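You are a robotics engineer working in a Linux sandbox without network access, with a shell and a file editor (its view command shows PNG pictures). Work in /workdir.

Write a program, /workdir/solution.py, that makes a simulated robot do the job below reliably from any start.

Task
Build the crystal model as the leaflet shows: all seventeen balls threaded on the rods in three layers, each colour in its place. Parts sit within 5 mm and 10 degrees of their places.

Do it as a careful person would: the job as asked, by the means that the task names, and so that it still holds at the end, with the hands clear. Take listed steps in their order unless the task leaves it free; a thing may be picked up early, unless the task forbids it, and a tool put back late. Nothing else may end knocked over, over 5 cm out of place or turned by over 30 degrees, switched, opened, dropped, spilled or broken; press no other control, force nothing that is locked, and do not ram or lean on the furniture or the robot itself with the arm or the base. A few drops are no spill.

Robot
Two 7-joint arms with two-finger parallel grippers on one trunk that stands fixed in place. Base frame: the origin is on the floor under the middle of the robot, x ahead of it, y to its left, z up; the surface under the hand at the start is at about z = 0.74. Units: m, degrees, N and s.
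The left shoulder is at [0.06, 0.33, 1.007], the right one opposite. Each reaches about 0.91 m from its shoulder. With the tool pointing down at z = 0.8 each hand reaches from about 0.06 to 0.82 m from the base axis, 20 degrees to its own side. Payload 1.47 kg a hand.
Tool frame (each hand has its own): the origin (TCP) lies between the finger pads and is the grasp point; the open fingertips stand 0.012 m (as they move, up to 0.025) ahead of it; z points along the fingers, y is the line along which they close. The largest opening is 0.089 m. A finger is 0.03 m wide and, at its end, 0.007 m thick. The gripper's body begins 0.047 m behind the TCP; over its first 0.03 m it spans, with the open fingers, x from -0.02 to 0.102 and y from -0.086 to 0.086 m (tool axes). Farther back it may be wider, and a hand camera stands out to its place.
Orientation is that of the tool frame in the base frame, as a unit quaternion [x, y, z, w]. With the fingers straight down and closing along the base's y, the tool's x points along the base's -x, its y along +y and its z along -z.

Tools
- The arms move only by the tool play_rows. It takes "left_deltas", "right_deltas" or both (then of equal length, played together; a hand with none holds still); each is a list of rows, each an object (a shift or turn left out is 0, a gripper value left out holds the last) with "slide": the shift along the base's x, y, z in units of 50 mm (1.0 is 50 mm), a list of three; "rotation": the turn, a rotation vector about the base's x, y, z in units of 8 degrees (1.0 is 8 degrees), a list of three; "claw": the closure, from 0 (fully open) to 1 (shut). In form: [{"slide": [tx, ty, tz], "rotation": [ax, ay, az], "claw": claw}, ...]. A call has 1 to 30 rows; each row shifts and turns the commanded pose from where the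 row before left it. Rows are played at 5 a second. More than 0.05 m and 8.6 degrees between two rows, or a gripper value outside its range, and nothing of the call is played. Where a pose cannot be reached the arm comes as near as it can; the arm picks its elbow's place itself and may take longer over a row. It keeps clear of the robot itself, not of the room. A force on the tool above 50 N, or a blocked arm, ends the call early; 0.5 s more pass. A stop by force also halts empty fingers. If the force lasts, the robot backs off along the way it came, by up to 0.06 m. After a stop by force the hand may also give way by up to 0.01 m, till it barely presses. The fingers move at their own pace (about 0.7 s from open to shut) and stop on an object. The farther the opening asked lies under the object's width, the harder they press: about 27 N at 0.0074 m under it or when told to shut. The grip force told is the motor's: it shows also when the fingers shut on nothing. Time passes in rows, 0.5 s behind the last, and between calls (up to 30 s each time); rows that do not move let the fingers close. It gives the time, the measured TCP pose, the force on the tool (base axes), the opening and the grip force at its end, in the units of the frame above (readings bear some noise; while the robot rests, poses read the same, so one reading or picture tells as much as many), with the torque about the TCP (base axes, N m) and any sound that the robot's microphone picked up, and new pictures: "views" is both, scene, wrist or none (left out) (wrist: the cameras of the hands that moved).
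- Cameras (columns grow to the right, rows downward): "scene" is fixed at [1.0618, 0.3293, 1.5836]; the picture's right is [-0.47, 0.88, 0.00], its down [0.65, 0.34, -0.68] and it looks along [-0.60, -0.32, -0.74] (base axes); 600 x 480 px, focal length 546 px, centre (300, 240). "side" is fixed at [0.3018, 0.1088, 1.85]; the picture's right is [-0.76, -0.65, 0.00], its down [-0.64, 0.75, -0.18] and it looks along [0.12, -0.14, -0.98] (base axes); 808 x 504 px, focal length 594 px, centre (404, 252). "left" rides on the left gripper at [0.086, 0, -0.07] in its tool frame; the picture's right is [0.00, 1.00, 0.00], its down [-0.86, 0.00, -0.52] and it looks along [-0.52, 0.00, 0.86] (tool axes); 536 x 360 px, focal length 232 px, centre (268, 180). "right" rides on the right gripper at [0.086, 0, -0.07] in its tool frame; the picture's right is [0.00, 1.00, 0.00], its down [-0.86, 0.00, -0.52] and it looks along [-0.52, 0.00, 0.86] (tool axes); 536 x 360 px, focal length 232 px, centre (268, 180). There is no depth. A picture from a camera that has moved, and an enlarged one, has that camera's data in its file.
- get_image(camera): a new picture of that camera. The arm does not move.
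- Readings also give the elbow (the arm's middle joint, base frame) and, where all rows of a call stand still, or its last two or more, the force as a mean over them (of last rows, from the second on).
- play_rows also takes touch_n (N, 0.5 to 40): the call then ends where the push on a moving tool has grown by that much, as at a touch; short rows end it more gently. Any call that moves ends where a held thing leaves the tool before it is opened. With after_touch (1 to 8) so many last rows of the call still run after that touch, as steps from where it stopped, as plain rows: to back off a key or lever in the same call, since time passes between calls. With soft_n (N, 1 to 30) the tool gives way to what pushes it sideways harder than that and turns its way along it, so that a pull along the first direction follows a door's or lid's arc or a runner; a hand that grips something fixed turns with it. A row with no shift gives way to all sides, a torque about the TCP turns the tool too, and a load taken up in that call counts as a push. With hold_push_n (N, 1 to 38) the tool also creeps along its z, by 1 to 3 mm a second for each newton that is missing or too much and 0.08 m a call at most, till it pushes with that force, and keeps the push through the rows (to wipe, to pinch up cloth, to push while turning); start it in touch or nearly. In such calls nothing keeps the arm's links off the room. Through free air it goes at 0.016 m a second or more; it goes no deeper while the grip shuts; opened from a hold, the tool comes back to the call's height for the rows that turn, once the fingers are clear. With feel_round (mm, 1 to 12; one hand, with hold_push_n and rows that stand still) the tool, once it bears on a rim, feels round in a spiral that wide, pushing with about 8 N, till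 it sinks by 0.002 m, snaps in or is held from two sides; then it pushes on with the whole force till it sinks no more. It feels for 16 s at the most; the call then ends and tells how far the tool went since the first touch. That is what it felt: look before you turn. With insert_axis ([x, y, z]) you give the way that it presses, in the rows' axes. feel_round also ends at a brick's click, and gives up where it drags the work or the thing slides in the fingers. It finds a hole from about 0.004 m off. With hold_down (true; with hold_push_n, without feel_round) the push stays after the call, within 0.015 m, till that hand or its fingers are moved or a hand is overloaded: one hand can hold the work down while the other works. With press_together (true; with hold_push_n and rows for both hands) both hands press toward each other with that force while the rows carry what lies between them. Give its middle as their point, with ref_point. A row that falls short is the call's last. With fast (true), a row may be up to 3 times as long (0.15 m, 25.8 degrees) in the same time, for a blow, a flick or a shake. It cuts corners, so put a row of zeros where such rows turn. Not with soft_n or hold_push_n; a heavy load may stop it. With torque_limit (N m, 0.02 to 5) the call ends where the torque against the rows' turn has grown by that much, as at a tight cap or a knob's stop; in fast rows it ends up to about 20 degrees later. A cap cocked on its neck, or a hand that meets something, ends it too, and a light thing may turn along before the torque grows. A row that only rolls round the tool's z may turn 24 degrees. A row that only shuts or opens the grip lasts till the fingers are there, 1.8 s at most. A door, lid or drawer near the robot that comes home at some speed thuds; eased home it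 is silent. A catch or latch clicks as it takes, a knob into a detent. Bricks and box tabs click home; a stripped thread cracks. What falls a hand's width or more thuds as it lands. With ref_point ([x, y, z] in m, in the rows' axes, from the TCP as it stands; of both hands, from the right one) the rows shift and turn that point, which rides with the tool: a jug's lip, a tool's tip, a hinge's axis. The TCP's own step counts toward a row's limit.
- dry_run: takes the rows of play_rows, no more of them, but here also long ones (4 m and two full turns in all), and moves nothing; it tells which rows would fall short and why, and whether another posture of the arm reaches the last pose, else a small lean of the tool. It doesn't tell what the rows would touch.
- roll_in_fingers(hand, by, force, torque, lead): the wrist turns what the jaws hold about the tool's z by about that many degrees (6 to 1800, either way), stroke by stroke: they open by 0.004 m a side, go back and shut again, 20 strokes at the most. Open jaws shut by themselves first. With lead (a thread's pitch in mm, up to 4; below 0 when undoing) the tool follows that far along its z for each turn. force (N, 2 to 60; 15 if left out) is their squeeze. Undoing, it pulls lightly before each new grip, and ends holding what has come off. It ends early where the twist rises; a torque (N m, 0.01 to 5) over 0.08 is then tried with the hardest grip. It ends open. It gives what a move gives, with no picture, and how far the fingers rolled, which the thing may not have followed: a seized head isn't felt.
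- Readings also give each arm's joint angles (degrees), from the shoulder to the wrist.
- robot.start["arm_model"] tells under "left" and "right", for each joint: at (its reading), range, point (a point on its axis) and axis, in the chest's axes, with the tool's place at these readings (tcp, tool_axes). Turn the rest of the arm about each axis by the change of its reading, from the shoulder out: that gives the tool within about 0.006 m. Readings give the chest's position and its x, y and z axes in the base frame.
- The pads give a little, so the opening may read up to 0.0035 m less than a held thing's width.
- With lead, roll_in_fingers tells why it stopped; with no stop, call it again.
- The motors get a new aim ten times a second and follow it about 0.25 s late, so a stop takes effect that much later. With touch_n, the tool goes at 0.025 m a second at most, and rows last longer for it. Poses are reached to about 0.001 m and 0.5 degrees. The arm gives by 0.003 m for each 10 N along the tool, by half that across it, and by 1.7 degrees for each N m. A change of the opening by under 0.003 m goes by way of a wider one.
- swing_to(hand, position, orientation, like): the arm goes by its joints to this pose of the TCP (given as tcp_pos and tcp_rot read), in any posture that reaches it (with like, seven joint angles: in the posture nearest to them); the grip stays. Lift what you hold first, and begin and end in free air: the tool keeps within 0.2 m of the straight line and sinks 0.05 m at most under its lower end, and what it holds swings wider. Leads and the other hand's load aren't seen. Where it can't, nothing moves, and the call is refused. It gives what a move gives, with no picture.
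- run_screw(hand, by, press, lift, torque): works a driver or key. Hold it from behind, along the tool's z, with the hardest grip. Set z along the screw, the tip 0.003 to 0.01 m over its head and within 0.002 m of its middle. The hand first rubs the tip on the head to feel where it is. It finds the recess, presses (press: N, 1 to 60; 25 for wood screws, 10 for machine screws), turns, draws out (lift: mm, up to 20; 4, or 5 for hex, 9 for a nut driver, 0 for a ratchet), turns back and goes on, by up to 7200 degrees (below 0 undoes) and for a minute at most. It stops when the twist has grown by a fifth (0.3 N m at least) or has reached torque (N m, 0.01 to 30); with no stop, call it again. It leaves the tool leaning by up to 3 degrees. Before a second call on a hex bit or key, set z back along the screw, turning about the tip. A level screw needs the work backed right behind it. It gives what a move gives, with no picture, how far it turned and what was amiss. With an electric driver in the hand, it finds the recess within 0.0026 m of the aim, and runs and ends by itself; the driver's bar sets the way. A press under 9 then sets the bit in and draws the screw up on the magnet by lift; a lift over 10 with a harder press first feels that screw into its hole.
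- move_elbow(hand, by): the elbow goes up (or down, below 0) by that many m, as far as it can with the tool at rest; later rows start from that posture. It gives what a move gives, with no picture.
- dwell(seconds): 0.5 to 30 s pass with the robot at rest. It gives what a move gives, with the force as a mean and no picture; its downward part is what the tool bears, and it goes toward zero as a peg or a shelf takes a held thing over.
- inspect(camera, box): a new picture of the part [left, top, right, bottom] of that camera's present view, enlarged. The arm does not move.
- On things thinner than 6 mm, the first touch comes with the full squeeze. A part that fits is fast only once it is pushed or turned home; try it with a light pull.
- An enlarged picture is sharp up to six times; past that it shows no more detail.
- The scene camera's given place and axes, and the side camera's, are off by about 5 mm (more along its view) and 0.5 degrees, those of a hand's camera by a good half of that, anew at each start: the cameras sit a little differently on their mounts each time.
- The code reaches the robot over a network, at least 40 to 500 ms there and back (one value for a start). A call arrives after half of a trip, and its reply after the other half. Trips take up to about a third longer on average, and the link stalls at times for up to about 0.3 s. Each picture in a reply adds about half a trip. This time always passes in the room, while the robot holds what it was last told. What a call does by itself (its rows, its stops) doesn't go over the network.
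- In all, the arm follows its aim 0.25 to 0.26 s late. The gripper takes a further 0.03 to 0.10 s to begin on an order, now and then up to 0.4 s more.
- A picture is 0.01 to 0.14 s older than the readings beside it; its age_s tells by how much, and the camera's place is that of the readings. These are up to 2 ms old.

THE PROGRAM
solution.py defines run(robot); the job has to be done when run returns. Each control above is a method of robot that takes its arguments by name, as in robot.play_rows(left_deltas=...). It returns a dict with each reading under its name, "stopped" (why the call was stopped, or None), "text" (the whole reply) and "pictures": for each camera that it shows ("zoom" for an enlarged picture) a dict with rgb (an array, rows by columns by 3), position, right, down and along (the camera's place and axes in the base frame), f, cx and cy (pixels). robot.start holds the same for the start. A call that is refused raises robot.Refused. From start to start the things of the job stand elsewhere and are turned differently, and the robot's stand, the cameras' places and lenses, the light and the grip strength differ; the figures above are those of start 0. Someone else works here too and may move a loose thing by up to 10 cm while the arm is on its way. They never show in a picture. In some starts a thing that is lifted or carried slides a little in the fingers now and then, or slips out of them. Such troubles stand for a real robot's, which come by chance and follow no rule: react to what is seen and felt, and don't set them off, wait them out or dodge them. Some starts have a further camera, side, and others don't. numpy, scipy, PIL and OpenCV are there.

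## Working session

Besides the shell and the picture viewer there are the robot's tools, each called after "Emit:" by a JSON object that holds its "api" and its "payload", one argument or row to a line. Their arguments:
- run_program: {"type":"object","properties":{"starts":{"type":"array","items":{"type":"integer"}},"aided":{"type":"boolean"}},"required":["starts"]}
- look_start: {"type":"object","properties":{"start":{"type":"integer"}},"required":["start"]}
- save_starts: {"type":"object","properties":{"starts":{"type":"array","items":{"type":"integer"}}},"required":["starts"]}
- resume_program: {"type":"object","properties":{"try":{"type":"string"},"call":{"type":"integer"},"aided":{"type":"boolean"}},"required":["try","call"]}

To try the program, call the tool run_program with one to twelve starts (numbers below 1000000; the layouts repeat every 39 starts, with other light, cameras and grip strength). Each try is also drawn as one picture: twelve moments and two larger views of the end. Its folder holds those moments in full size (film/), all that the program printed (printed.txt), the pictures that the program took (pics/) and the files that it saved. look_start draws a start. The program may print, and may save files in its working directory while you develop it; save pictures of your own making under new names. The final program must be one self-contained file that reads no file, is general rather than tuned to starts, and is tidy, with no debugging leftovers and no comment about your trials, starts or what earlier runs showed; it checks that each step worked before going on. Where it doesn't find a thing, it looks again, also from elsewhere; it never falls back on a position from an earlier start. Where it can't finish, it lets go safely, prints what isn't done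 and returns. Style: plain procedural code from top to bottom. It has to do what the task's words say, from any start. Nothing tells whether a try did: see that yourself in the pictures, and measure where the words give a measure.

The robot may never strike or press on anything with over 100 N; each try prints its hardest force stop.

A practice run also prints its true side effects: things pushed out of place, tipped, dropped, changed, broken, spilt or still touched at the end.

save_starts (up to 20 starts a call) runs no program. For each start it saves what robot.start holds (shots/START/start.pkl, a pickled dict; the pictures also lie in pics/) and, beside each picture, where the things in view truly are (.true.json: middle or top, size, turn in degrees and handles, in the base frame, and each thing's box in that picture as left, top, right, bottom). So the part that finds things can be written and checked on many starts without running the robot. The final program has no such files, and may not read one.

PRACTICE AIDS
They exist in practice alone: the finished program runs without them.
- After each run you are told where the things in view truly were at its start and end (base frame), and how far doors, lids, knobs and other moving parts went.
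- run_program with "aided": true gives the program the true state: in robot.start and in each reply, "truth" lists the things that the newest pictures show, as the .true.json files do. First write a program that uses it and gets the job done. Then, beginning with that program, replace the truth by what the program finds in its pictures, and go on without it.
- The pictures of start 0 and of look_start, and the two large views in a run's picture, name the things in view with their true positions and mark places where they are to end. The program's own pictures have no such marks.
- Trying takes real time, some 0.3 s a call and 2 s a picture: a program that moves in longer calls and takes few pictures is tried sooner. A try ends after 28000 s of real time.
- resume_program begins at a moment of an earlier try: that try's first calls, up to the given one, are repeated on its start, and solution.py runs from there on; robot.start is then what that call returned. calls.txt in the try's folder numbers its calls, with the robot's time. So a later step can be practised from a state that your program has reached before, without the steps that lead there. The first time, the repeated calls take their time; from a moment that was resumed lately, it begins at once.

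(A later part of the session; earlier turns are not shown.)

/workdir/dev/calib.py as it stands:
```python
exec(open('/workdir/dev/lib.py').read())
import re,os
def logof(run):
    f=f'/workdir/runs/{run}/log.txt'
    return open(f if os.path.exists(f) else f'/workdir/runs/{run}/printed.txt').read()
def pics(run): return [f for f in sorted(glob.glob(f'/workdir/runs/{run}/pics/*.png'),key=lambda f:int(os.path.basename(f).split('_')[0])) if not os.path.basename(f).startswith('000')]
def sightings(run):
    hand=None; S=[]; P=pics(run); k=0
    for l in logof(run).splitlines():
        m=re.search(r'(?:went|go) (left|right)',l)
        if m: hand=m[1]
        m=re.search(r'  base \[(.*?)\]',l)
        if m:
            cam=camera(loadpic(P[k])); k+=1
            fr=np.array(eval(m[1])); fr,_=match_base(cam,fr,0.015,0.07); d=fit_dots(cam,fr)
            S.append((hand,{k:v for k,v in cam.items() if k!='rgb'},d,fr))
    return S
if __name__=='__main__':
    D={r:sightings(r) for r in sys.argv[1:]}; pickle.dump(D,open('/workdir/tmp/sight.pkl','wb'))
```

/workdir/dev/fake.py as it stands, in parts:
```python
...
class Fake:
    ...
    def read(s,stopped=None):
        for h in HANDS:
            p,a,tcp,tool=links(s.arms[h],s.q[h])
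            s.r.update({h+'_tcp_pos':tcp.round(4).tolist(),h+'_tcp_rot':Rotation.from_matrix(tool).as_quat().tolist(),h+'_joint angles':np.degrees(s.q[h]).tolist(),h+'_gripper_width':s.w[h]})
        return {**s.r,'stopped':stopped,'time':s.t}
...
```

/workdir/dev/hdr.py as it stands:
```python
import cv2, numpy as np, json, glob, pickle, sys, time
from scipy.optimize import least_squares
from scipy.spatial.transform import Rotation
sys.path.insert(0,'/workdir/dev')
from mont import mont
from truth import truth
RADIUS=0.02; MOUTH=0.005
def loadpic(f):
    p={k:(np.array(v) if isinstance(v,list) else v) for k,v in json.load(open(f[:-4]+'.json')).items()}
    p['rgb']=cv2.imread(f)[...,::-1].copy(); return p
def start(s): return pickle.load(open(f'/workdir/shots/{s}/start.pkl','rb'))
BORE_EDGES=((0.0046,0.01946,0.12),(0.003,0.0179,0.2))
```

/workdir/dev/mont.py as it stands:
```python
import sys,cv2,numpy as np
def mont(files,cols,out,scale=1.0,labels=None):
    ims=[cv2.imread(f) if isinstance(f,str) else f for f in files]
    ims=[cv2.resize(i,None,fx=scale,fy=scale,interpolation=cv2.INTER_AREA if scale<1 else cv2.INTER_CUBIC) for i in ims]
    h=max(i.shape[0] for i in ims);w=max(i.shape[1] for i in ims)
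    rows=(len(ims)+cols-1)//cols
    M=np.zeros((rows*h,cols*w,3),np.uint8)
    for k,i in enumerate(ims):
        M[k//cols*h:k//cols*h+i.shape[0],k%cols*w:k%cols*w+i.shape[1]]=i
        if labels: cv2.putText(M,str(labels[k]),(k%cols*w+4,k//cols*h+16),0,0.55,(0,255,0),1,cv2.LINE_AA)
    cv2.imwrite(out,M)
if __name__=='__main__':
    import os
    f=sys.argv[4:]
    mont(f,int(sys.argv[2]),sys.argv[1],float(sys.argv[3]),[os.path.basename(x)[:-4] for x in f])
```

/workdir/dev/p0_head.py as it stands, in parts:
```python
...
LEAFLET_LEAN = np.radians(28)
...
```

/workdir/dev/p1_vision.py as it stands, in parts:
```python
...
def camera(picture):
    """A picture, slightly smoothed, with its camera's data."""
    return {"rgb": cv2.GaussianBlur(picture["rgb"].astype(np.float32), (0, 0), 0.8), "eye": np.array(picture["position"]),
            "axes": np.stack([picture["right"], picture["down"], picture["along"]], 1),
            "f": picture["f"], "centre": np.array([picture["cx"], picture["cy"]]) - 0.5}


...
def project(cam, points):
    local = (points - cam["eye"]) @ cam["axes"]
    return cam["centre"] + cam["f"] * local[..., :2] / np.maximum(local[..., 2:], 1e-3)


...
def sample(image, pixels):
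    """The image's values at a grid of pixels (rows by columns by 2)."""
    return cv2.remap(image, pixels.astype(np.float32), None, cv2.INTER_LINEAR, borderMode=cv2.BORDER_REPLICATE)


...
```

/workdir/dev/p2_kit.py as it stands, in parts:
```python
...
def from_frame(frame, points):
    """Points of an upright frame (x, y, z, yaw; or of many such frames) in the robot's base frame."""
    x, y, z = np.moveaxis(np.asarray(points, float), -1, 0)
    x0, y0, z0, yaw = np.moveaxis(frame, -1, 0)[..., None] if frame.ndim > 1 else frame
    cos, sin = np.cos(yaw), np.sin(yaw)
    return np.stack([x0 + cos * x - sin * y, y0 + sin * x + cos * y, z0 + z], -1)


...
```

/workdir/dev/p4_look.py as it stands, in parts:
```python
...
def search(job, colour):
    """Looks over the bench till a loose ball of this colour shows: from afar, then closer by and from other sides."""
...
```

Emit:
{"api": "run_program", "payload": {
  "starts": [224,225,227,228,229,230,231,232,233,1016,2031,3047]
}}

```text
start 224: the program ran to its end; ended at 518 s after 367 calls; force stops 0; side effects: none; picture: runs/014_start224/film.png
truly, at the start (base frame, m): blue ball middle [0.725, -0.199, 0.76], turned 71.0 degrees; blue ball middle [0.398, 0.271, 0.759], turned 84.0 degrees; blue ball middle [0.442, 0.051, 0.759], turned 33.0 degrees; blue ball middle [0.407, 0.371, 0.759], turned -108.0 degrees; blue ball middle [0.483, 0.251, 0.767], turned -107.0 degrees; blue ball middle [0.491, -0.287, 0.767], turned 96.0 degrees; blue ball middle [0.699, 0.131, 0.767], turned 51.0 degrees; orange ball middle [0.336, -0.158, 0.759], turned -18.0 degrees; orange ball middle [0.69, 0.291, 0.767], turned -23.0 degrees; orange ball middle [0.532, 0.378, 0.759], turned 79.0 degrees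; blue ball middle [0.605, -0.18, 0.767], turned 73.0 degrees; blue ball middle [0.687, 0.058, 0.767], turned 98.0 degrees; blue ball middle [0.64, -0.275, 0.767], turned -152.0 degrees; blue ball middle [0.335, 0.149, 0.759], turned -15.0 degrees; blue ball middle [0.686, -0.014, 0.767], turned -86.0 degrees; blue ball middle [0.618, 0.224, 0.767], turned -61.0 degrees
truly, at the end (base frame, m): blue ball middle [0.58, 0.061, 0.846], turned 14.0 degrees; blue ball middle [0.58, 0.02, 0.846], turned 81.0 degrees; blue ball middle [0.616, 0.041, 0.783], turned 35.0 degrees; blue ball middle [0.616, 0.04, 0.846], turned -69.0 degrees; blue ball middle [0.58, 0.061, 0.783], turned -160.0 degrees; blue ball middle [0.544, 0.041, 0.783], turned 105.0 degrees; blue ball middle [0.58, 0.02, 0.783], turned 69.0 degrees; orange ball middle [0.592, 0.041, 0.815], turned -35.0 degrees; orange ball middle [0.556, 0.02, 0.815], turned -9.0 degrees; orange ball middle [0.592, -0.001, 0.815], turned 97.0 degrees; blue ball middle [0.544, -0.001, 0.783], turned 160.0 degrees; blue ball middle [0.58, -0.021, 0.846], turned 139.0 degrees; blue ball middle [0.616, 0.0, 0.846], turned 142.0 degrees; blue ball middle [0.58, -0.021, 0.783], turned -81.0 degrees; blue ball middle [0.545, 0.041, 0.846], turned -105.0 degrees; blue ball middle [0.616, 0.0, 0.783], turned -43.0 degrees
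{'=== step': 21, 'threaded True': 17, 'threaded False': 1, 'put down': 1, 'look False': 2, 'SEARCH': 0, 'left the tool': 0, 'STOP': 2, 'FAILED': 1, 'seated False': 0, 'DROPPED': 0} t 517.4

start 225: the program ran to its end; ended at 509 s after 353 calls; force stops 0; side effects: none; picture: runs/014_start225/film.png
truly, at the start (base frame, m): blue ball middle [0.526, -0.053, 0.767], turned -23.0 degrees; blue ball middle [0.429, 0.215, 0.759], turned 20.0 degrees; blue ball middle [0.655, -0.065, 0.767], turned -90.0 degrees; blue ball middle [0.687, 0.232, 0.767], turned -127.0 degrees; blue ball middle [0.778, 0.34, 0.759], turned -180.0 degrees; blue ball middle [0.461, -0.234, 0.767], turned 125.0 degrees; blue ball middle [0.43, 0.06, 0.759], turned -88.0 degrees; orange ball middle [0.643, -0.118, 0.767], turned 2.0 degrees; orange ball middle [0.651, 0.381, 0.767], turned 98.0 degrees; orange ball middle [0.387, 0.293, 0.759], turned 96.0 degrees; blue ball middle [0.408, -0.111, 0.759], turned -140.0 degrees; blue ball middle [0.696, -0.228, 0.767], turned -38.0 degrees; blue ball middle [0.742, 0.004, 0.759], turned 48.0 degrees; blue ball middle [0.563, 0.252, 0.767], turned 149.0 degrees; blue ball middle [0.376, -0.015, 0.759], turned -120.0 degrees; blue ball middle [0.563, 0.481, 0.759], turned -62.0 degrees
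truly, at the end (base frame, m): blue ball middle [0.616, 0.091, 0.783], turned 76.0 degrees; blue ball middle [0.579, 0.07, 0.783], turned -135.0 degrees; blue ball middle [0.616, 0.05, 0.783], turned -87.0 degrees; blue ball middle [0.58, 0.07, 0.846], turned -174.0 degrees; blue ball middle [0.616, 0.05, 0.846], turned -169.0 degrees; blue ball middle [0.58, 0.111, 0.783], turned -101.0 degrees; orange ball middle [0.592, 0.091, 0.815], turned 35.0 degrees; orange ball middle [0.556, 0.07, 0.815], turned 54.0 degrees; orange ball middle [0.592, 0.05, 0.815], turned 105.0 degrees; blue ball middle [0.58, 0.111, 0.846], turned -141.0 degrees; blue ball middle [0.58, 0.029, 0.846], turned 21.0 degrees; blue ball middle [0.544, 0.091, 0.846], turned -99.0 degrees; blue ball middle [0.58, 0.029, 0.783], turned -166.0 degrees; blue ball middle [0.544, 0.091, 0.783], turned 154.0 degrees; blue ball middle [0.616, 0.091, 0.846], turned -33.0 degrees; white ball middle [0.544, 0.049, 0.846], turned 79.0 degrees
{'=== step': 20, 'threaded True': 17, 'threaded False': 0, 'put down': 1, 'look False': 1, 'SEARCH': 0, 'left the tool': 0, 'STOP': 2, 'FAILED': 0, 'seated False': 0, 'DROPPED': 0} t 508.9

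start 227: the program ran to its end; ended at 611 s after 385 calls; force stops 0; side effects: none; picture: runs/014_start227/film.png
truly, at the start (base frame, m): blue ball middle [0.425, -0.04, 0.759], turned -96.0 degrees; blue ball middle [0.739, 0.027, 0.76], turned 63.0 degrees; blue ball middle [0.547, -0.288, 0.767], turned -153.0 degrees; blue ball middle [0.525, -0.206, 0.767], turned -65.0 degrees; blue ball middle [0.628, 0.327, 0.759], turned 17.0 degrees; blue ball middle [0.564, -0.487, 0.759], turned 78.0 degrees; blue ball middle [0.706, 0.356, 0.76], turned 136.0 degrees; orange ball middle [0.466, -0.394, 0.767], turned 117.0 degrees; orange ball middle [0.383, 0.284, 0.759], turned -118.0 degrees; orange ball middle [0.746, -0.106, 0.759], turned -24.0 degrees; blue ball middle [0.644, -0.383, 0.767], turned 60.0 degrees; blue ball middle [0.43, 0.052, 0.759], turned 174.0 degrees; blue ball middle [0.622, -0.238, 0.767], turned 158.0 degrees; blue ball middle [0.415, 0.17, 0.759], turned -42.0 degrees; blue ball middle [0.392, -0.148, 0.759], turned -133.0 degrees; blue ball middle [0.632, 0.217, 0.767], turned -104.0 degrees
truly, at the end (base frame, m): blue ball middle [0.58, -0.121, 0.783], turned -11.0 degrees; blue ball middle [0.544, -0.059, 0.846], turned 116.0 degrees; blue ball middle [0.58, -0.039, 0.783], turned 148.0 degrees; blue ball middle [0.616, -0.06, 0.783], turned 4.0 degrees; blue ball middle [0.58, -0.039, 0.846], turned -36.0 degrees; blue ball middle [0.58, -0.08, 0.783], turned 90.0 degrees; blue ball middle [0.58, -0.121, 0.846], turned -114.0 degrees; orange ball middle [0.592, -0.059, 0.815], turned 104.0 degrees; orange ball middle [0.592, -0.1, 0.815], turned 103.0 degrees; orange ball middle [0.556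, -0.08, 0.815], turned -21.0 degrees; blue ball middle [0.545, -0.101, 0.783], turned 86.0 degrees; blue ball middle [0.58, -0.08, 0.846], turned -179.0 degrees; blue ball middle [0.616, -0.1, 0.783], turned 144.0 degrees; blue ball middle [0.616, -0.1, 0.846], turned -76.0 degrees; blue ball middle [0.544, -0.059, 0.783], turned -81.0 degrees; blue ball middle [0.616, -0.059, 0.846], turned -54.0 degrees
{'=== step': 22, 'threaded True': 17, 'threaded False': 1, 'put down': 2, 'look False': 3, 'SEARCH': 0, 'left the tool': 0, 'STOP': 4, 'FAILED': 1, 'seated False': 0, 'DROPPED': 0} t 610.4

start 228: the program ran to its end; ended at 520 s after 344 calls; force stops 0; side effects: none; picture: runs/014_start228/film.png
truly, at the start (base frame, m): blue ball middle [0.535, -0.25, 0.759], turned -45.0 degrees; blue ball middle [0.498, 0.435, 0.767], turned 40.0 degrees; blue ball middle [0.695, 0.262, 0.767], turned -119.0 degrees; blue ball middle [0.389, 0.396, 0.759], turned -47.0 degrees; blue ball middle [0.551, 0.327, 0.767], turned -159.0 degrees; blue ball middle [0.743, 0.108, 0.76], turned 13.0 degrees; blue ball middle [0.689, 0.638, 0.759], turned 69.0 degrees; orange ball middle [0.632, -0.025, 0.767], turned -5.0 degrees; orange ball middle [0.566, 0.524, 0.759], turned 57.0 degrees; orange ball middle [0.62, 0.389, 0.767], turned -11.0 degrees; blue ball middle [0.42, -0.179, 0.759], turned 71.0 degrees; blue ball middle [0.626, -0.161, 0.767], turned -45.0 degrees; blue ball middle [0.535, -0.16, 0.767], turned 161.0 degrees; blue ball middle [0.426, 0.299, 0.759], turned 99.0 degrees; blue ball middle [0.416, 0.066, 0.759], turned 138.0 degrees; blue ball middle [0.768, 0.376, 0.759], turned -170.0 degrees
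truly, at the end (base frame, m): blue ball middle [0.58, 0.161, 0.846], turned 3.0 degrees; blue ball middle [0.545, 0.099, 0.783], turned 46.0 degrees; blue ball middle [0.58, 0.12, 0.783], turned -153.0 degrees; blue ball middle [0.58, 0.12, 0.846], turned -59.0 degrees; blue ball middle [0.615, 0.099, 0.783], turned -165.0 degrees; blue ball middle [0.616, 0.141, 0.783], turned 14.0 degrees; blue ball middle [0.616, 0.141, 0.846], turned 55.0 degrees; orange ball middle [0.592, 0.141, 0.815], turned -20.0 degrees; orange ball middle [0.556, 0.12, 0.815], turned 40.0 degrees; orange ball middle [0.592, 0.1, 0.815], turned -15.0 degrees; blue ball middle [0.544, 0.141, 0.846], turned 129.0 degrees; blue ball middle [0.616, 0.1, 0.846], turned -41.0 degrees; blue ball middle [0.58, 0.079, 0.847], turned -96.0 degrees; blue ball middle [0.58, 0.079, 0.783], turned 177.0 degrees; blue ball middle [0.58, 0.161, 0.783], turned 93.0 degrees; blue ball middle [0.545, 0.141, 0.783], turned 176.0 degrees
{'=== step': 17, 'threaded True': 17, 'threaded False': 0, 'put down': 0, 'look False': 0, 'SEARCH': 0, 'left the tool': 0, 'STOP': 3, 'FAILED': 0, 'seated False': 0, 'DROPPED': 0} t 519.6

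start 229: the program ran to its end; ended at 538 s after 394 calls; force stops 0; side effects: none; picture: runs/014_start229/film.png
truly, at the start (base frame, m): blue ball middle [0.372, -0.07, 0.759], turned 157.0 degrees; blue ball middle [0.417, 0.194, 0.759], turned -1.0 degrees; blue ball middle [0.664, -0.116, 0.768], turned 126.0 degrees; blue ball middle [0.54, 0.363, 0.767], turned 75.0 degrees; blue ball middle [0.725, 0.389, 0.759], turned 46.0 degrees; blue ball middle [0.383, -0.254, 0.759], turned -114.0 degrees; blue ball middle [0.379, 0.333, 0.759], turned 40.0 degrees; orange ball middle [0.392, 0.0, 0.759], turned 66.0 degrees; orange ball middle [0.598, 0.458, 0.759], turned 167.0 degrees; orange ball middle [0.74, 0.269, 0.76], turned 90.0 degrees; blue ball middle [0.492, -0.086, 0.767], turned 143.0 degrees; blue ball middle [0.75, 0.111, 0.76], turned 143.0 degrees; blue ball middle [0.75, 0.039, 0.76], turned 121.0 degrees; blue ball middle [0.47, 0.444, 0.759], turned -51.0 degrees; blue ball middle [0.415, 0.097, 0.759], turned -175.0 degrees; blue ball middle [0.535, 0.22, 0.767], turned 108.0 degrees
truly, at the end (base frame, m): blue ball middle [0.544, 0.091, 0.846], turned -144.0 degrees; blue ball middle [0.545, 0.091, 0.783], turned -114.0 degrees; blue ball middle [0.58, 0.111, 0.783], turned 125.0 degrees; blue ball middle [0.616, 0.091, 0.846], turned 10.0 degrees; blue ball middle [0.58, 0.111, 0.846], turned -74.0 degrees; blue ball middle [0.58, 0.07, 0.846], turned 33.0 degrees; orange ball middle [0.592, 0.091, 0.815], turned 77.0 degrees; orange ball middle [0.592, 0.05, 0.815], turned 147.0 degrees; orange ball middle [0.556, 0.07, 0.815], turned 146.0 degrees; blue ball middle [0.58, 0.029, 0.846], turned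 136.0 degrees; blue ball middle [0.58, 0.07, 0.783], turned 125.0 degrees; blue ball middle [0.616, 0.05, 0.783], turned 168.0 degrees; blue ball middle [0.616, 0.05, 0.846], turned -46.0 degrees; blue ball middle [0.58, 0.029, 0.783], turned -123.0 degrees; blue ball middle [0.616, 0.091, 0.783], turned 125.0 degrees; white ball middle [0.544, 0.049, 0.846], turned -39.0 degrees
{'=== step': 20, 'threaded True': 17, 'threaded False': 1, 'put down': 2, 'look False': 1, 'SEARCH': 0, 'left the tool': 0, 'STOP': 5, 'FAILED': 1, 'seated False': 0, 'DROPPED': 0} t 538.0

start 230: the program ran to its end; ended at 472 s after 354 calls; force stops 0; side effects: none; picture: runs/014_start230/film.png
truly, at the start (base frame, m): blue ball middle [0.72, -0.317, 0.759], turned -109.0 degrees; blue ball middle [0.422, 0.06, 0.759], turned 11.0 degrees; blue ball middle [0.364, -0.091, 0.759], turned 141.0 degrees; blue ball middle [0.425, 0.24, 0.759], turned -31.0 degrees; blue ball middle [0.472, 0.327, 0.759], turned -112.0 degrees; blue ball middle [0.417, -0.284, 0.759], turned -24.0 degrees; blue ball middle [0.658, 0.303, 0.759], turned 132.0 degrees; orange ball middle [0.359, -0.169, 0.759], turned 122.0 degrees; orange ball middle [0.689, 0.147, 0.767], turned -138.0 degrees; orange ball middle [0.575, 0.147, 0.767], turned 100.0 degrees; blue ball middle [0.32, -0.312, 0.759], turned 79.0 degrees; blue ball middle [0.624, -0.365, 0.767], turned 115.0 degrees; blue ball middle [0.537, -0.372, 0.767], turned 128.0 degrees; blue ball middle [0.402, 0.168, 0.759], turned 99.0 degrees; blue ball middle [0.623, -0.216, 0.767], turned 89.0 degrees; blue ball middle [0.743, 0.259, 0.759], turned -38.0 degrees
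truly, at the end (base frame, m): blue ball middle [0.616, -0.1, 0.783], turned -98.0 degrees; blue ball middle [0.58, -0.08, 0.846], turned 14.0 degrees; blue ball middle [0.58, -0.039, 0.846], turned -168.0 degrees; blue ball middle [0.58, -0.121, 0.846], turned 38.0 degrees; blue ball middle [0.544, -0.101, 0.783], turned -131.0 degrees; blue ball middle [0.615, -0.06, 0.783], turned -12.0 degrees; blue ball middle [0.544, -0.059, 0.846], turned 77.0 degrees; orange ball middle [0.556, -0.08, 0.815], turned 125.0 degrees; orange ball middle [0.592, -0.101, 0.815], turned 134.0 degrees; orange ball middle [0.592, -0.059, 0.815], turned 55.0 degrees; blue ball middle [0.544, -0.06, 0.783], turned 84.0 degrees; blue ball middle [0.58, -0.039, 0.783], turned 171.0 degrees; blue ball middle [0.58, -0.121, 0.783], turned 77.0 degrees; blue ball middle [0.616, -0.06, 0.846], turned 145.0 degrees; blue ball middle [0.58, -0.08, 0.783], turned 80.0 degrees; blue ball middle [0.616, -0.1, 0.846], turned -40.0 degrees
{'=== step': 19, 'threaded True': 17, 'threaded False': 1, 'put down': 0, 'look False': 1, 'SEARCH': 0, 'left the tool': 1, 'STOP': 1, 'FAILED': 1, 'seated False': 1, 'DROPPED': 1} t 471.6

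start 231: the program ran to its end; ended at 561 s after 326 calls; force stops 0; side effects: none; picture: runs/014_start231/film.png
truly, at the start (base frame, m): blue ball middle [0.521, -0.078, 0.768], turned 133.0 degrees; blue ball middle [0.647, 0.225, 0.767], turned -26.0 degrees; blue ball middle [0.754, 0.127, 0.76], turned 94.0 degrees; blue ball middle [0.754, 0.059, 0.76], turned 18.0 degrees; blue ball middle [0.569, 0.326, 0.767], turned -114.0 degrees; blue ball middle [0.606, -0.137, 0.767], turned -68.0 degrees; blue ball middle [0.372, 0.267, 0.759], turned -5.0 degrees; orange ball middle [0.501, -0.383, 0.759], turned -37.0 degrees; orange ball middle [0.655, 0.345, 0.767], turned -90.0 degrees; orange ball middle [0.725, 0.367, 0.759], turned -75.0 degrees; blue ball middle [0.62, -0.053, 0.767], turned 18.0 degrees; blue ball middle [0.408, -0.2, 0.759], turned -107.0 degrees; blue ball middle [0.562, -0.337, 0.759], turned -87.0 degrees; blue ball middle [0.408, 0.208, 0.759], turned 98.0 degrees; blue ball middle [0.597, 0.452, 0.759], turned 61.0 degrees; blue ball middle [0.346, 0.341, 0.759], turned 39.0 degrees
truly, at the end (base frame, m): blue ball middle [0.58, 0.111, 0.783], turned 79.0 degrees; blue ball middle [0.615, 0.05, 0.783], turned -37.0 degrees; blue ball middle [0.615, 0.05, 0.846], turned 151.0 degrees; blue ball middle [0.579, 0.07, 0.783], turned -31.0 degrees; blue ball middle [0.544, 0.049, 0.783], turned -172.0 degrees; blue ball middle [0.544, 0.09, 0.783], turned -55.0 degrees; blue ball middle [0.615, 0.091, 0.846], turned -14.0 degrees; orange ball middle [0.556, 0.07, 0.815], turned -29.0 degrees; orange ball middle [0.591, 0.091, 0.815], turned -81.0 degrees; orange ball middle [0.591, 0.05, 0.815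], turned -56.0 degrees; blue ball middle [0.615, 0.09, 0.783], turned 66.0 degrees; blue ball middle [0.58, 0.07, 0.846], turned -73.0 degrees; blue ball middle [0.544, 0.091, 0.846], turned -98.0 degrees; blue ball middle [0.58, 0.029, 0.783], turned 31.0 degrees; blue ball middle [0.579, 0.111, 0.846], turned -50.0 degrees; blue ball middle [0.58, 0.029, 0.846], turned -11.0 degrees
{'=== step': 17, 'threaded True': 17, 'threaded False': 0, 'put down': 0, 'look False': 0, 'SEARCH': 0, 'left the tool': 0, 'STOP': 1, 'FAILED': 0, 'seated False': 0, 'DROPPED': 0} t 560.9

start 232: the program ran to its end; ended at 489 s after 371 calls; force stops 0; side effects: none; picture: runs/014_start232/film.png
truly, at the start (base frame, m): blue ball middle [0.694, 0.029, 0.767], turned -4.0 degrees; blue ball middle [0.435, 0.317, 0.759], turned 45.0 degrees; blue ball middle [0.663, -0.403, 0.759], turned -43.0 degrees; blue ball middle [0.64, 0.19, 0.767], turned -61.0 degrees; blue ball middle [0.711, 0.423, 0.759], turned 82.0 degrees; blue ball middle [0.673, -0.293, 0.768], turned -163.0 degrees; blue ball middle [0.718, 0.11, 0.76], turned 158.0 degrees; orange ball middle [0.405, -0.289, 0.759], turned 62.0 degrees; orange ball middle [0.325, 0.22, 0.759], turned -98.0 degrees; orange ball middle [0.751, 0.234, 0.759], turned 111.0 degrees; blue ball middle [0.52, -0.221, 0.768], turned -79.0 degrees; blue ball middle [0.287, -0.18, 0.76], turned 4.0 degrees; blue ball middle [0.512, -0.268, 0.767], turned -154.0 degrees; blue ball middle [0.606, 0.098, 0.767], turned -94.0 degrees; blue ball middle [0.522, 0.321, 0.759], turned 82.0 degrees; blue ball middle [0.721, -0.066, 0.76], turned 93.0 degrees
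truly, at the end (base frame, m): blue ball middle [0.616, -0.009, 0.846], turned 31.0 degrees; blue ball middle [0.58, -0.071, 0.846], turned -63.0 degrees; blue ball middle [0.616, -0.05, 0.783], turned -99.0 degrees; blue ball middle [0.616, -0.05, 0.846], turned 72.0 degrees; blue ball middle [0.58, 0.011, 0.846], turned -123.0 degrees; blue ball middle [0.58, -0.071, 0.783], turned -101.0 degrees; orange ball middle [0.592, -0.009, 0.815], turned 54.0 degrees; orange ball middle [0.592, -0.05, 0.815], turned -121.0 degrees; orange ball middle [0.556, -0.03, 0.815], turned 125.0 degrees; blue ball middle [0.58, 0.011, 0.783], turned -12.0 degrees; blue ball middle [0.544, -0.009, 0.846], turned -29.0 degrees; blue ball middle [0.545, -0.009, 0.783], turned -133.0 degrees; blue ball middle [0.615, -0.009, 0.783], turned -99.0 degrees; blue ball middle [0.58, -0.03, 0.846], turned 31.0 degrees; blue ball middle [0.544, -0.05, 0.783], turned 66.0 degrees; white ball middle [0.544, -0.051, 0.846], turned 55.0 degrees
{'=== step': 19, 'threaded True': 17, 'threaded False': 2, 'put down': 2, 'look False': 0, 'SEARCH': 1, 'left the tool': 0, 'STOP': 4, 'FAILED': 2, 'seated False': 0, 'DROPPED': 0} t 489.3

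start 233: the program ran to its end; ended at 468 s after 326 calls; force stops 0; side effects: none; picture: runs/014_start233/film.png
truly, at the start (base frame, m): blue ball middle [0.732, -0.141, 0.767], turned 105.0 degrees; blue ball middle [0.484, 0.199, 0.759], turned -116.0 degrees; blue ball middle [0.654, -0.211, 0.767], turned 137.0 degrees; blue ball middle [0.481, 0.395, 0.759], turned -51.0 degrees; blue ball middle [0.418, 0.286, 0.759], turned -9.0 degrees; blue ball middle [0.461, -0.099, 0.759], turned -174.0 degrees; blue ball middle [0.651, 0.318, 0.767], turned 52.0 degrees; orange ball middle [0.515, -0.339, 0.759], turned 164.0 degrees; orange ball middle [0.71, 0.473, 0.759], turned 14.0 degrees; orange ball middle [0.634, 0.456, 0.759], turned 67.0 degrees; blue ball middle [0.464, -0.026, 0.759], turned 85.0 degrees; blue ball middle [0.577, -0.093, 0.767], turned -31.0 degrees; blue ball middle [0.771, -0.237, 0.759], turned 113.0 degrees; blue ball middle [0.565, 0.365, 0.767], turned -84.0 degrees; blue ball middle [0.747, 0.15, 0.767], turned -29.0 degrees; blue ball middle [0.735, 0.333, 0.767], turned 4.0 degrees
truly, at the end (base frame, m): blue ball middle [0.666, 0.091, 0.846], turned 143.0 degrees; blue ball middle [0.666, 0.05, 0.783], turned -124.0 degrees; blue ball middle [0.666, 0.05, 0.846], turned -125.0 degrees; blue ball middle [0.63, 0.029, 0.846], turned 2.0 degrees; blue ball middle [0.594, 0.05, 0.783], turned -66.0 degrees; blue ball middle [0.63, 0.07, 0.846], turned -134.0 degrees; blue ball middle [0.63, 0.029, 0.783], turned -13.0 degrees; orange ball middle [0.606, 0.07, 0.815], turned -172.0 degrees; orange ball middle [0.642, 0.05, 0.815], turned 9.0 degrees; orange ball middle [0.642, 0.091, 0.815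], turned 51.0 degrees; blue ball middle [0.594, 0.091, 0.783], turned 124.0 degrees; blue ball middle [0.63, 0.111, 0.783], turned -68.0 degrees; blue ball middle [0.594, 0.091, 0.846], turned 107.0 degrees; blue ball middle [0.63, 0.111, 0.846], turned -163.0 degrees; blue ball middle [0.63, 0.07, 0.783], turned -20.0 degrees; blue ball middle [0.666, 0.091, 0.783], turned 29.0 degrees
{'=== step': 20, 'threaded True': 17, 'threaded False': 0, 'put down': 0, 'look False': 3, 'SEARCH': 0, 'left the tool': 0, 'STOP': 0, 'FAILED': 0, 'seated False': 0, 'DROPPED': 0} t 467.9

start 1016: the program ran to its end; ended at 656 s after 450 calls; force stops 0; side effects: none; picture: runs/014_start1016/film.png
truly, at the start (base frame, m): blue ball middle [0.718, 0.099, 0.759], turned 82.0 degrees; blue ball middle [0.611, 0.374, 0.759], turned 81.0 degrees; blue ball middle [0.662, -0.201, 0.767], turned 93.0 degrees; blue ball middle [0.733, 0.199, 0.76], turned 142.0 degrees; blue ball middle [0.579, 0.196, 0.768], turned -127.0 degrees; blue ball middle [0.334, -0.209, 0.759], turned -20.0 degrees; blue ball middle [0.722, -0.074, 0.76], turned 71.0 degrees; orange ball middle [0.558, -0.43, 0.759], turned 72.0 degrees; orange ball middle [0.512, 0.272, 0.767], turned 171.0 degrees; orange ball middle [0.793, 0.272, 0.759], turned 45.0 degrees; blue ball middle [0.364, -0.271, 0.759], turned 74.0 degrees; blue ball middle [0.541, -0.159, 0.767], turned 38.0 degrees; blue ball middle [0.332, -0.375, 0.759], turned -129.0 degrees; blue ball middle [0.418, 0.15, 0.759], turned -44.0 degrees; blue ball middle [0.409, 0.291, 0.759], turned -118.0 degrees; blue ball middle [0.43, 0.078, 0.759], turned -54.0 degrees
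truly, at the end (base frame, m): blue ball middle [0.616, -0.05, 0.783], turned 46.0 degrees; blue ball middle [0.544, -0.009, 0.846], turned -170.0 degrees; blue ball middle [0.58, 0.011, 0.783], turned 92.0 degrees; blue ball middle [0.58, -0.071, 0.846], turned -166.0 degrees; blue ball middle [0.616, -0.05, 0.846], turned -121.0 degrees; blue ball middle [0.58, -0.071, 0.783], turned 79.0 degrees; blue ball middle [0.58, -0.03, 0.783], turned 63.0 degrees; orange ball middle [0.592, -0.009, 0.815], turned 69.0 degrees; orange ball middle [0.592, -0.05, 0.815], turned 158.0 degrees; orange ball middle [0.556, -0.03, 0.815], turned 42.0 degrees; blue ball middle [0.544, -0.009, 0.783], turned 141.0 degrees; blue ball middle [0.616, -0.009, 0.783], turned 37.0 degrees; blue ball middle [0.545, -0.05, 0.783], turned -135.0 degrees; blue ball middle [0.58, 0.011, 0.846], turned -84.0 degrees; blue ball middle [0.58, -0.03, 0.846], turned -122.0 degrees; blue ball middle [0.616, -0.009, 0.846], turned -36.0 degrees
{'=== step': 25, 'threaded True': 17, 'threaded False': 7, 'put down': 5, 'look False': 1, 'SEARCH': 0, 'left the tool': 2, 'STOP': 8, 'FAILED': 7, 'seated False': 2, 'DROPPED': 2} t 655.5

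start 2031: the program ran to its end; ended at 490 s after 367 calls; force stops 0; side effects: none; picture: runs/014_start2031/film.png
truly, at the start (base frame, m): blue ball middle [0.517, -0.383, 0.767], turned 148.0 degrees; blue ball middle [0.431, -0.111, 0.759], turned -160.0 degrees; blue ball middle [0.641, -0.269, 0.768], turned 25.0 degrees; blue ball middle [0.734, -0.087, 0.76], turned -21.0 degrees; blue ball middle [0.463, 0.124, 0.767], turned -112.0 degrees; blue ball middle [0.687, -0.353, 0.767], turned -55.0 degrees; blue ball middle [0.531, 0.127, 0.767], turned 112.0 degrees; orange ball middle [0.409, -0.38, 0.759], turned 81.0 degrees; orange ball middle [0.729, 0.22, 0.759], turned 107.0 degrees; orange ball middle [0.657, 0.296, 0.759], turned 163.0 degrees; blue ball middle [0.739, -0.237, 0.76], turned -91.0 degrees; blue ball middle [0.611, -0.369, 0.767], turned 52.0 degrees; blue ball middle [0.395, -0.279, 0.759], turned -116.0 degrees; blue ball middle [0.378, 0.214, 0.759], turned 122.0 degrees; blue ball middle [0.435, -0.007, 0.759], turned 83.0 degrees; blue ball middle [0.69, 0.047, 0.767], turned -151.0 degrees
truly, at the end (base frame, m): blue ball middle [0.58, -0.039, 0.846], turned 114.0 degrees; blue ball middle [0.616, -0.06, 0.783], turned -155.0 degrees; blue ball middle [0.58, -0.039, 0.783], turned -5.0 degrees; blue ball middle [0.58, -0.08, 0.783], turned -33.0 degrees; blue ball middle [0.616, -0.059, 0.846], turned -85.0 degrees; blue ball middle [0.616, -0.1, 0.846], turned -102.0 degrees; blue ball middle [0.58, -0.08, 0.846], turned 107.0 degrees; orange ball middle [0.592, -0.059, 0.815], turned 73.0 degrees; orange ball middle [0.556, -0.08, 0.815], turned 99.0 degrees; orange ball middle [0.592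, -0.1, 0.815], turned 34.0 degrees; blue ball middle [0.544, -0.059, 0.846], turned -140.0 degrees; blue ball middle [0.544, -0.101, 0.783], turned 8.0 degrees; blue ball middle [0.545, -0.059, 0.783], turned -65.0 degrees; blue ball middle [0.58, -0.121, 0.846], turned 98.0 degrees; blue ball middle [0.58, -0.121, 0.783], turned 121.0 degrees; blue ball middle [0.616, -0.1, 0.783], turned -164.0 degrees
{'=== step': 20, 'threaded True': 17, 'threaded False': 2, 'put down': 3, 'look False': 0, 'SEARCH': 0, 'left the tool': 0, 'STOP': 3, 'FAILED': 2, 'seated False': 0, 'DROPPED': 0} t 490.3

start 3047: the program ran to its end; ended at 595 s after 354 calls; force stops 0; side effects: none; picture: runs/014_start3047/film.png
truly, at the start (base frame, m): blue ball middle [0.482, -0.055, 0.759], turned -107.0 degrees; blue ball middle [0.598, 0.259, 0.767], turned -117.0 degrees; blue ball middle [0.777, -0.012, 0.76], turned 29.0 degrees; blue ball middle [0.747, -0.084, 0.767], turned 138.0 degrees; blue ball middle [0.428, 0.206, 0.759], turned -80.0 degrees; blue ball middle [0.724, -0.255, 0.767], turned 75.0 degrees; blue ball middle [0.803, 0.129, 0.76], turned -18.0 degrees; orange ball middle [0.381, -0.279, 0.759], turned 46.0 degrees; orange ball middle [0.725, 0.333, 0.759], turned 138.0 degrees; orange ball middle [0.768, 0.258, 0.759], turned -178.0 degrees; blue ball middle [0.621, -0.396, 0.759], turned 87.0 degrees; blue ball middle [0.74, -0.322, 0.767], turned 43.0 degrees; blue ball middle [0.74, -0.171, 0.767], turned -123.0 degrees; blue ball middle [0.575, 0.086, 0.767], turned -20.0 degrees; blue ball middle [0.484, -0.12, 0.759], turned 97.0 degrees; blue ball middle [0.612, 0.376, 0.759], turned -149.0 degrees
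truly, at the end (base frame, m): blue ball middle [0.63, -0.071, 0.783], turned -56.0 degrees; blue ball middle [0.594, -0.009, 0.846], turned -171.0 degrees; blue ball middle [0.666, -0.05, 0.846], turned 37.0 degrees; blue ball middle [0.666, -0.05, 0.783], turned 146.0 degrees; blue ball middle [0.594, -0.051, 0.783], turned -79.0 degrees; blue ball middle [0.594, -0.009, 0.783], turned 56.0 degrees; blue ball middle [0.63, -0.071, 0.846], turned 64.0 degrees; orange ball middle [0.606, -0.03, 0.815], turned 45.0 degrees; orange ball middle [0.642, -0.051, 0.815], turned 129.0 degrees; orange ball middle [0.642, -0.009, 0.815], turned 134.0 degrees; blue ball middle [0.666, -0.01, 0.846], turned 124.0 degrees; blue ball middle [0.63, -0.03, 0.846], turned 62.0 degrees; blue ball middle [0.63, 0.011, 0.783], turned -136.0 degrees; blue ball middle [0.666, -0.01, 0.783], turned -96.0 degrees; blue ball middle [0.63, -0.03, 0.783], turned 101.0 degrees; blue ball middle [0.63, 0.011, 0.846], turned -180.0 degrees
{'=== step': 19, 'threaded True': 17, 'threaded False': 1, 'put down': 1, 'look False': 1, 'SEARCH': 0, 'left the tool': 0, 'STOP': 1, 'FAILED': 1, 'seated False': 0, 'DROPPED': 0} t 594.8
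```

```bash
cd /workdir; for r in runs/014_start230 runs/014_start1016; do echo == $r; grep -n -B4 -A16 "left the tool" $r/log.txt | grep -v "swing\| went " | cut -c1-260; done; grep -n -A14 SEARCH runs/014_start232/log.txt | cut -c1-160
```

```text
== runs/014_start230
255- 348.7 p82   plan left ([0.4259, 0.24, 0.8194, 0.0, 0.0, 176.0], (-0.25)) best -0.25
256- 353.2 p82     fingers 0.028 at [0.4261, 0.2405, 0.77] F [-0.3, 0.2, -0.6]
257- 355.8 p83   in hand ('blue', [-1.0, 0.1, 10.7], [0.01, 0.01, -1.0]) was [-0.0, 0.0, 9.5] w 0.0395
258- 355.8 p83   plan left ([0.5803, -0.0397, 0.9143, -1.0, 0.0, 125.0], (0.19)) best 0.19
259: 358.3 p83     STOP left stopped in row 8 (left hand): the held thing left the tool; the commanded pose is now the measured one at [0.4894, 0.1223, 0.8626, -0.0, 0.0, 155.0] aim [0.5803, -0.0397, 0.9143, -1.0, 0.0, 125.0] F [-0.5, -1.1, -1.4] w 0.0273
261- 358.3 p83 threaded False [-0.3, -0.1, -0.1] [0.0, 0.2, 0.1]
262- 358.3 p83 DROPPED left [0.4894, 0.1223, 0.8626, -0.0, 0.0, 155.0]
263- 365.1 p84   noted 4 known {'blue': 3, 'orange': 0, 'white': 1}
264- 365.1 p85   noted 3 known {'blue': 3, 'orange': 0, 'white': 1}
265- 365.1 p86   noted 3 known {'blue': 3, 'orange': 0, 'white': 2}
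266- 365.1 p86   plan left ([0.5592, -0.0248, 0.9747, -9.0, -12.0, 145.0], (0.18)) best 0.18
268- 368.8 p87   plan left ([0.5846, -0.0324, 0.9769, 0.0, -0.0, 235.0], (0.28)) best 0.28
270- 372.4 p88   plan left ([0.5748, -0.0463, 0.9769, -0.0, 0.0, 55.0], (0.43)) best 0.43
272- 378.4 p89 seated False
273- 378.4 p89 === step 13 blue [0.0, 0.041] known 5
274- 378.4 p89 choose ('blue', [0.3655, -0.0907, 0.7599], [0.0, 0.0, 1.0], (0.7)) left 0.27
275- 378.4 p89   plan left ([0.3655, -0.0907, 0.8194, 0.0, 0.0, 56.0], (0.27)) best 0.27
== runs/014_start1016
149- 180.5 p43     fingers 0.028 at [0.3342, -0.2106, 0.7692] F [0.3, -0.3, -0.5]
150- 182.7 p44   in hand ('blue', [-1.5, 0.3, 10.1], [0.01, -0.01, -1.0]) was [-0.0, 0.0, 9.5] w 0.0393
151- 182.7 p44   plan right ([0.5809, -0.0699, 0.9133, 1.0, 0.0, 236.0], (0.3)) best 0.3
152: 185.0 p44     STOP right stopped in row 7 (right hand): the held thing left the tool; the commanded pose is now the measured one at [0.4076, -0.1675, 0.8515, 0.0, 0.0, 157.0] aim [0.5809, -0.0699, 0.9133, 1.0, 0.0, 236.0] F [0.2, 2.1, 0.2] w 0.0275
154- 185.0 p44 threaded False [0.3, -0.3, 0.1] [0.2, -0.2, -0.1]
155- 185.0 p44 DROPPED right [0.4076, -0.1675, 0.8515, 0.0, 0.0, 157.0]
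156- 191.9 p45   noted 13 known {'blue': 9, 'orange': 3, 'white': 3}
157- 191.9 p46   noted 11 known {'blue': 9, 'orange': 3, 'white': 3}
158- 191.9 p47   noted 6 known {'blue': 9, 'orange': 3, 'white': 3}
159- 191.9 p47   plan right ([0.5996, -0.0623, 0.9398, 0.0, -0.0, 206.0], (0.28)) best 0.28
161- 196.1 p48   plan right ([0.5716, -0.0514, 0.9398, 0.0, 0.0, 296.0], (0.38)) best 0.38
163- 199.8 p49   plan right ([0.5887, -0.0903, 0.9398, -0.0, -0.0, 116.0], (0.54)) best 0.54
165- 205.9 p50 seated False
166- 205.9 p50 === step 4 blue [0.0, -0.041] known 15
167- 205.9 p50 choose ('blue', [0.3364, -0.2067, 0.7596], [0.0, 0.0, 1.0], (0.83)) right 0.4
--
362- 507.5 p111   plan left ([0.6124, 0.3745, 0.8191, 0.0, 0.0, 135.0], (-0.15)) best -0.15
363- 512.1 p111     fingers 0.028 at [0.613, 0.3741, 0.7683] F [-0.1, -0.7, 0.1]
364- 514.6 p112   in hand ('blue', [-1.7, -0.2, 9.7], [0.02, 0.02, -1.0]) was [-0.0, 0.0, 9.5] w 0.0391
365- 514.6 p112   plan left ([0.5797, -0.0719, 0.9131, -1.0, 2.0, 62.0], (0.37)) best 0.37
366: 518.3 p112     STOP left stopped in row 14 (left hand): the held thing left the tool; the commanded pose is now the measured one at [0.5911, 0.0772, 0.8961, -0.0, 1.0, 87.0] aim [0.5797, -0.0719, 0.9131, -1.0, 2.0, 62.0] F [-0.7, -1.2, 1.4] w 0.0278
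368- 518.3 p112 threaded False [0.2, 0.2, 0.0] [0.3, 0.3, 0.1]
369- 518.3 p112 DROPPED left [0.5911, 0.0772, 0.8961, -0.0, 1.0, 87.0]
370- 525.3 p113   noted 2 known {'blue': 2, 'orange': 0, 'white': 5}
371- 525.3 p114   noted 2 known {'blue': 2, 'orange': 0, 'white': 5}
372- 525.3 p115   noted 1 known {'blue': 2, 'orange': 0, 'white': 5}
373- 525.3 p115   plan left ([0.5603, -0.0551, 0.9746, -9.0, -12.0, 142.0], (0.24)) best 0.24
375- 529.5 p116   plan left ([0.5849, -0.064, 0.9768, 0.0, -0.0, 232.0], (0.45)) best 0.45
377- 533.4 p117   plan left ([0.5753, -0.0778, 0.9768, -0.0, 0.0, 52.0], (0.61)) best 0.61
379- 539.5 p118 seated False
380- 539.5 p118 === step 14 blue [0.0, -0.041] known 7
381- 539.5 p118 choose ('blue', [0.4108, -0.126, 0.7596], [0.65, -0.14, 0.75], 1.0) left 0.66
382- 539.5 p118   plan left ([0.4111, -0.1261, 0.8223, 3.0, 12.0, 168.0], (0.66)) best 0.66
323: 439.5 p100 SEARCH blue
324- 439.5 p101   noted 2 known {'blue': 0, 'orange': 0, 'white': 3}
325- 439.5 p102   noted 2 known {'blue': 1, 'orange': 0, 'white': 3}
326- 439.5 p102 choose ('blue', [0.2885, -0.1825, 0.7589], [0.0, 0.0, 1.0], (0.57)) right 0.35
327- 439.5 p102   plan right ([0.2885, -0.1825, 0.8184, 0.0, 0.0, 243.0], (0.35)) best 0.35
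328- 443.6 p102   went right  at [0.2888, -0.1823, 0.817] q [39.0, -23.0, -7.0, 168.0, -5.0, 35.0, -27.0]
329- 443.6 p104   look True ('blue', [0.2863, -0.1791, 0.7589], [0.61, 0.26, 0.75], (0.85))
330- 443.6 p104   plan right ([0.2866, -0.179, 0.8216, -5.0, 11.0, 204.0], (0.44)) best 0.44
331- 446.3 p104   went right  at [0.2866, -0.1791, 0.8227] q [34.0, -14.0, -1.0, 157.0, 2.0, 50.0, 7.0]
332- 446.3 p106   look True ('blue', [0.2867, -0.1795, 0.7589], [0.61, 0.26, 0.75], (0.85))
333- 446.3 p106   plan right ([0.287, -0.1794, 0.8216, -5.0, 11.0, 204.0], (-1.21)) best -1.21
334- 451.5 p106     fingers 0.028 at [0.2873, -0.1791, 0.7714] F [1.3, -0.1, 0.5]
335- 453.7 p107   in hand ('blue', [2.5, -0.1, 11.7], [0.52, 0.02, -0.85]) was [2.3, -0.0, 12.5] w 0.0391
336- 453.7 p107   plan right ([0.5363, -0.0066, 0.9112, -10.0, -30.0, 164.0], (0.17)) best 0.17
337- 457.8 p107   went right  at [0.5355, -0.0061, 0.9122] q [35.0, 15.0, 7.0, 114.0, -45.0, 44.0, 89.0]
```

```bash
cd /workdir && python3 - <<'E'
import glob,cv2,sys,numpy as np
sys.path.insert(0,'dev')
from mont import mont
ims=[];lab=[]
for r in sorted(glob.glob('runs/01[34]_start*')):
    f=sorted(glob.glob(r+'/film/*.png'))[-1]
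    im=cv2.imread(f); ims.append(im); lab.append(r.split('start')[1])
print(ims[0].shape)
def crop(im):
    b,g,r=[im[...,k].astype(float)+4 for k in range(3)]
    m=((np.log(b/r)>0.6)&(np.log(b/g)>0.25)).astype(np.float32)
    s=cv2.blur(m,(61,61)); y,x=np.unravel_index(s.argmax(),s.shape)
    return im[max(y-60,0):y+50,max(x-60,0):x+60]
mont([crop(i) for i in ims],8,'tmp/ends.png',1.6,lab)
E
```

```text
(400, 640, 3)
```

View /workdir/tmp/ends.png

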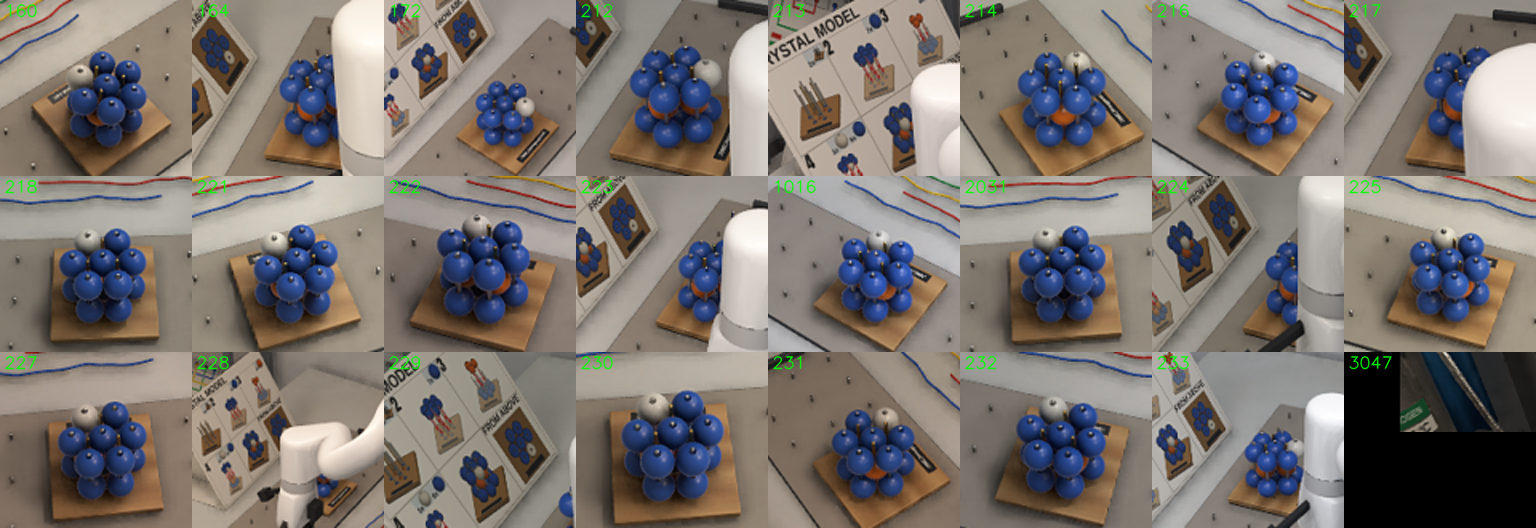

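```bash
cd /workdir && cat dev/lib.py && python3 - <<'E'
exec(open('/workdir/dev/calib.py').read().split("if __name__")[0])
sys.path.insert(0,'dev')
from mont import mont
ims=[];lab=[]
for r in sorted(glob.glob('runs/01[234]_start*')):
    run=os.path.basename(r); L=[l for l in logof(run).splitlines() if '  leaflet' in l][-1]
    n=int(re.search(r' p(\d+)',L)[1]); fr=np.array(eval(re.search(r'\[.*?\]',L)[0]))
    cam=camera(loadpic(pics(run)[n-1]))
    up,al=np.meshgrid(np.arange(0.15,0.02,-0.0009),np.arange(-0.06,-0.215,-0.0009),indexing='ij')
    P=from_frame(fr,np.stack([up*np.sin(LEAFLET_LEAN),al,up*np.cos(LEAFLET_LEAN)],-1))
    ims.append(sample(cam['rgb'],project(cam,P)).clip(0,255).astype(np.uint8)[...,::-1].copy()); lab.append(run.split('start')[1])
mont(ims,9,'tmp/leaf.png',1.0,lab)
E
```

```text
import sys; sys.path.insert(0,'/workdir/dev')
from hdr import *
import glob as _g
for _f in sorted(_g.glob('/workdir/dev/p[0-9]_*.py')): exec(compile(open(_f).read(),_f,'exec'))
np.set_printoptions(precision=4,suppress=True,linewidth=200)
```

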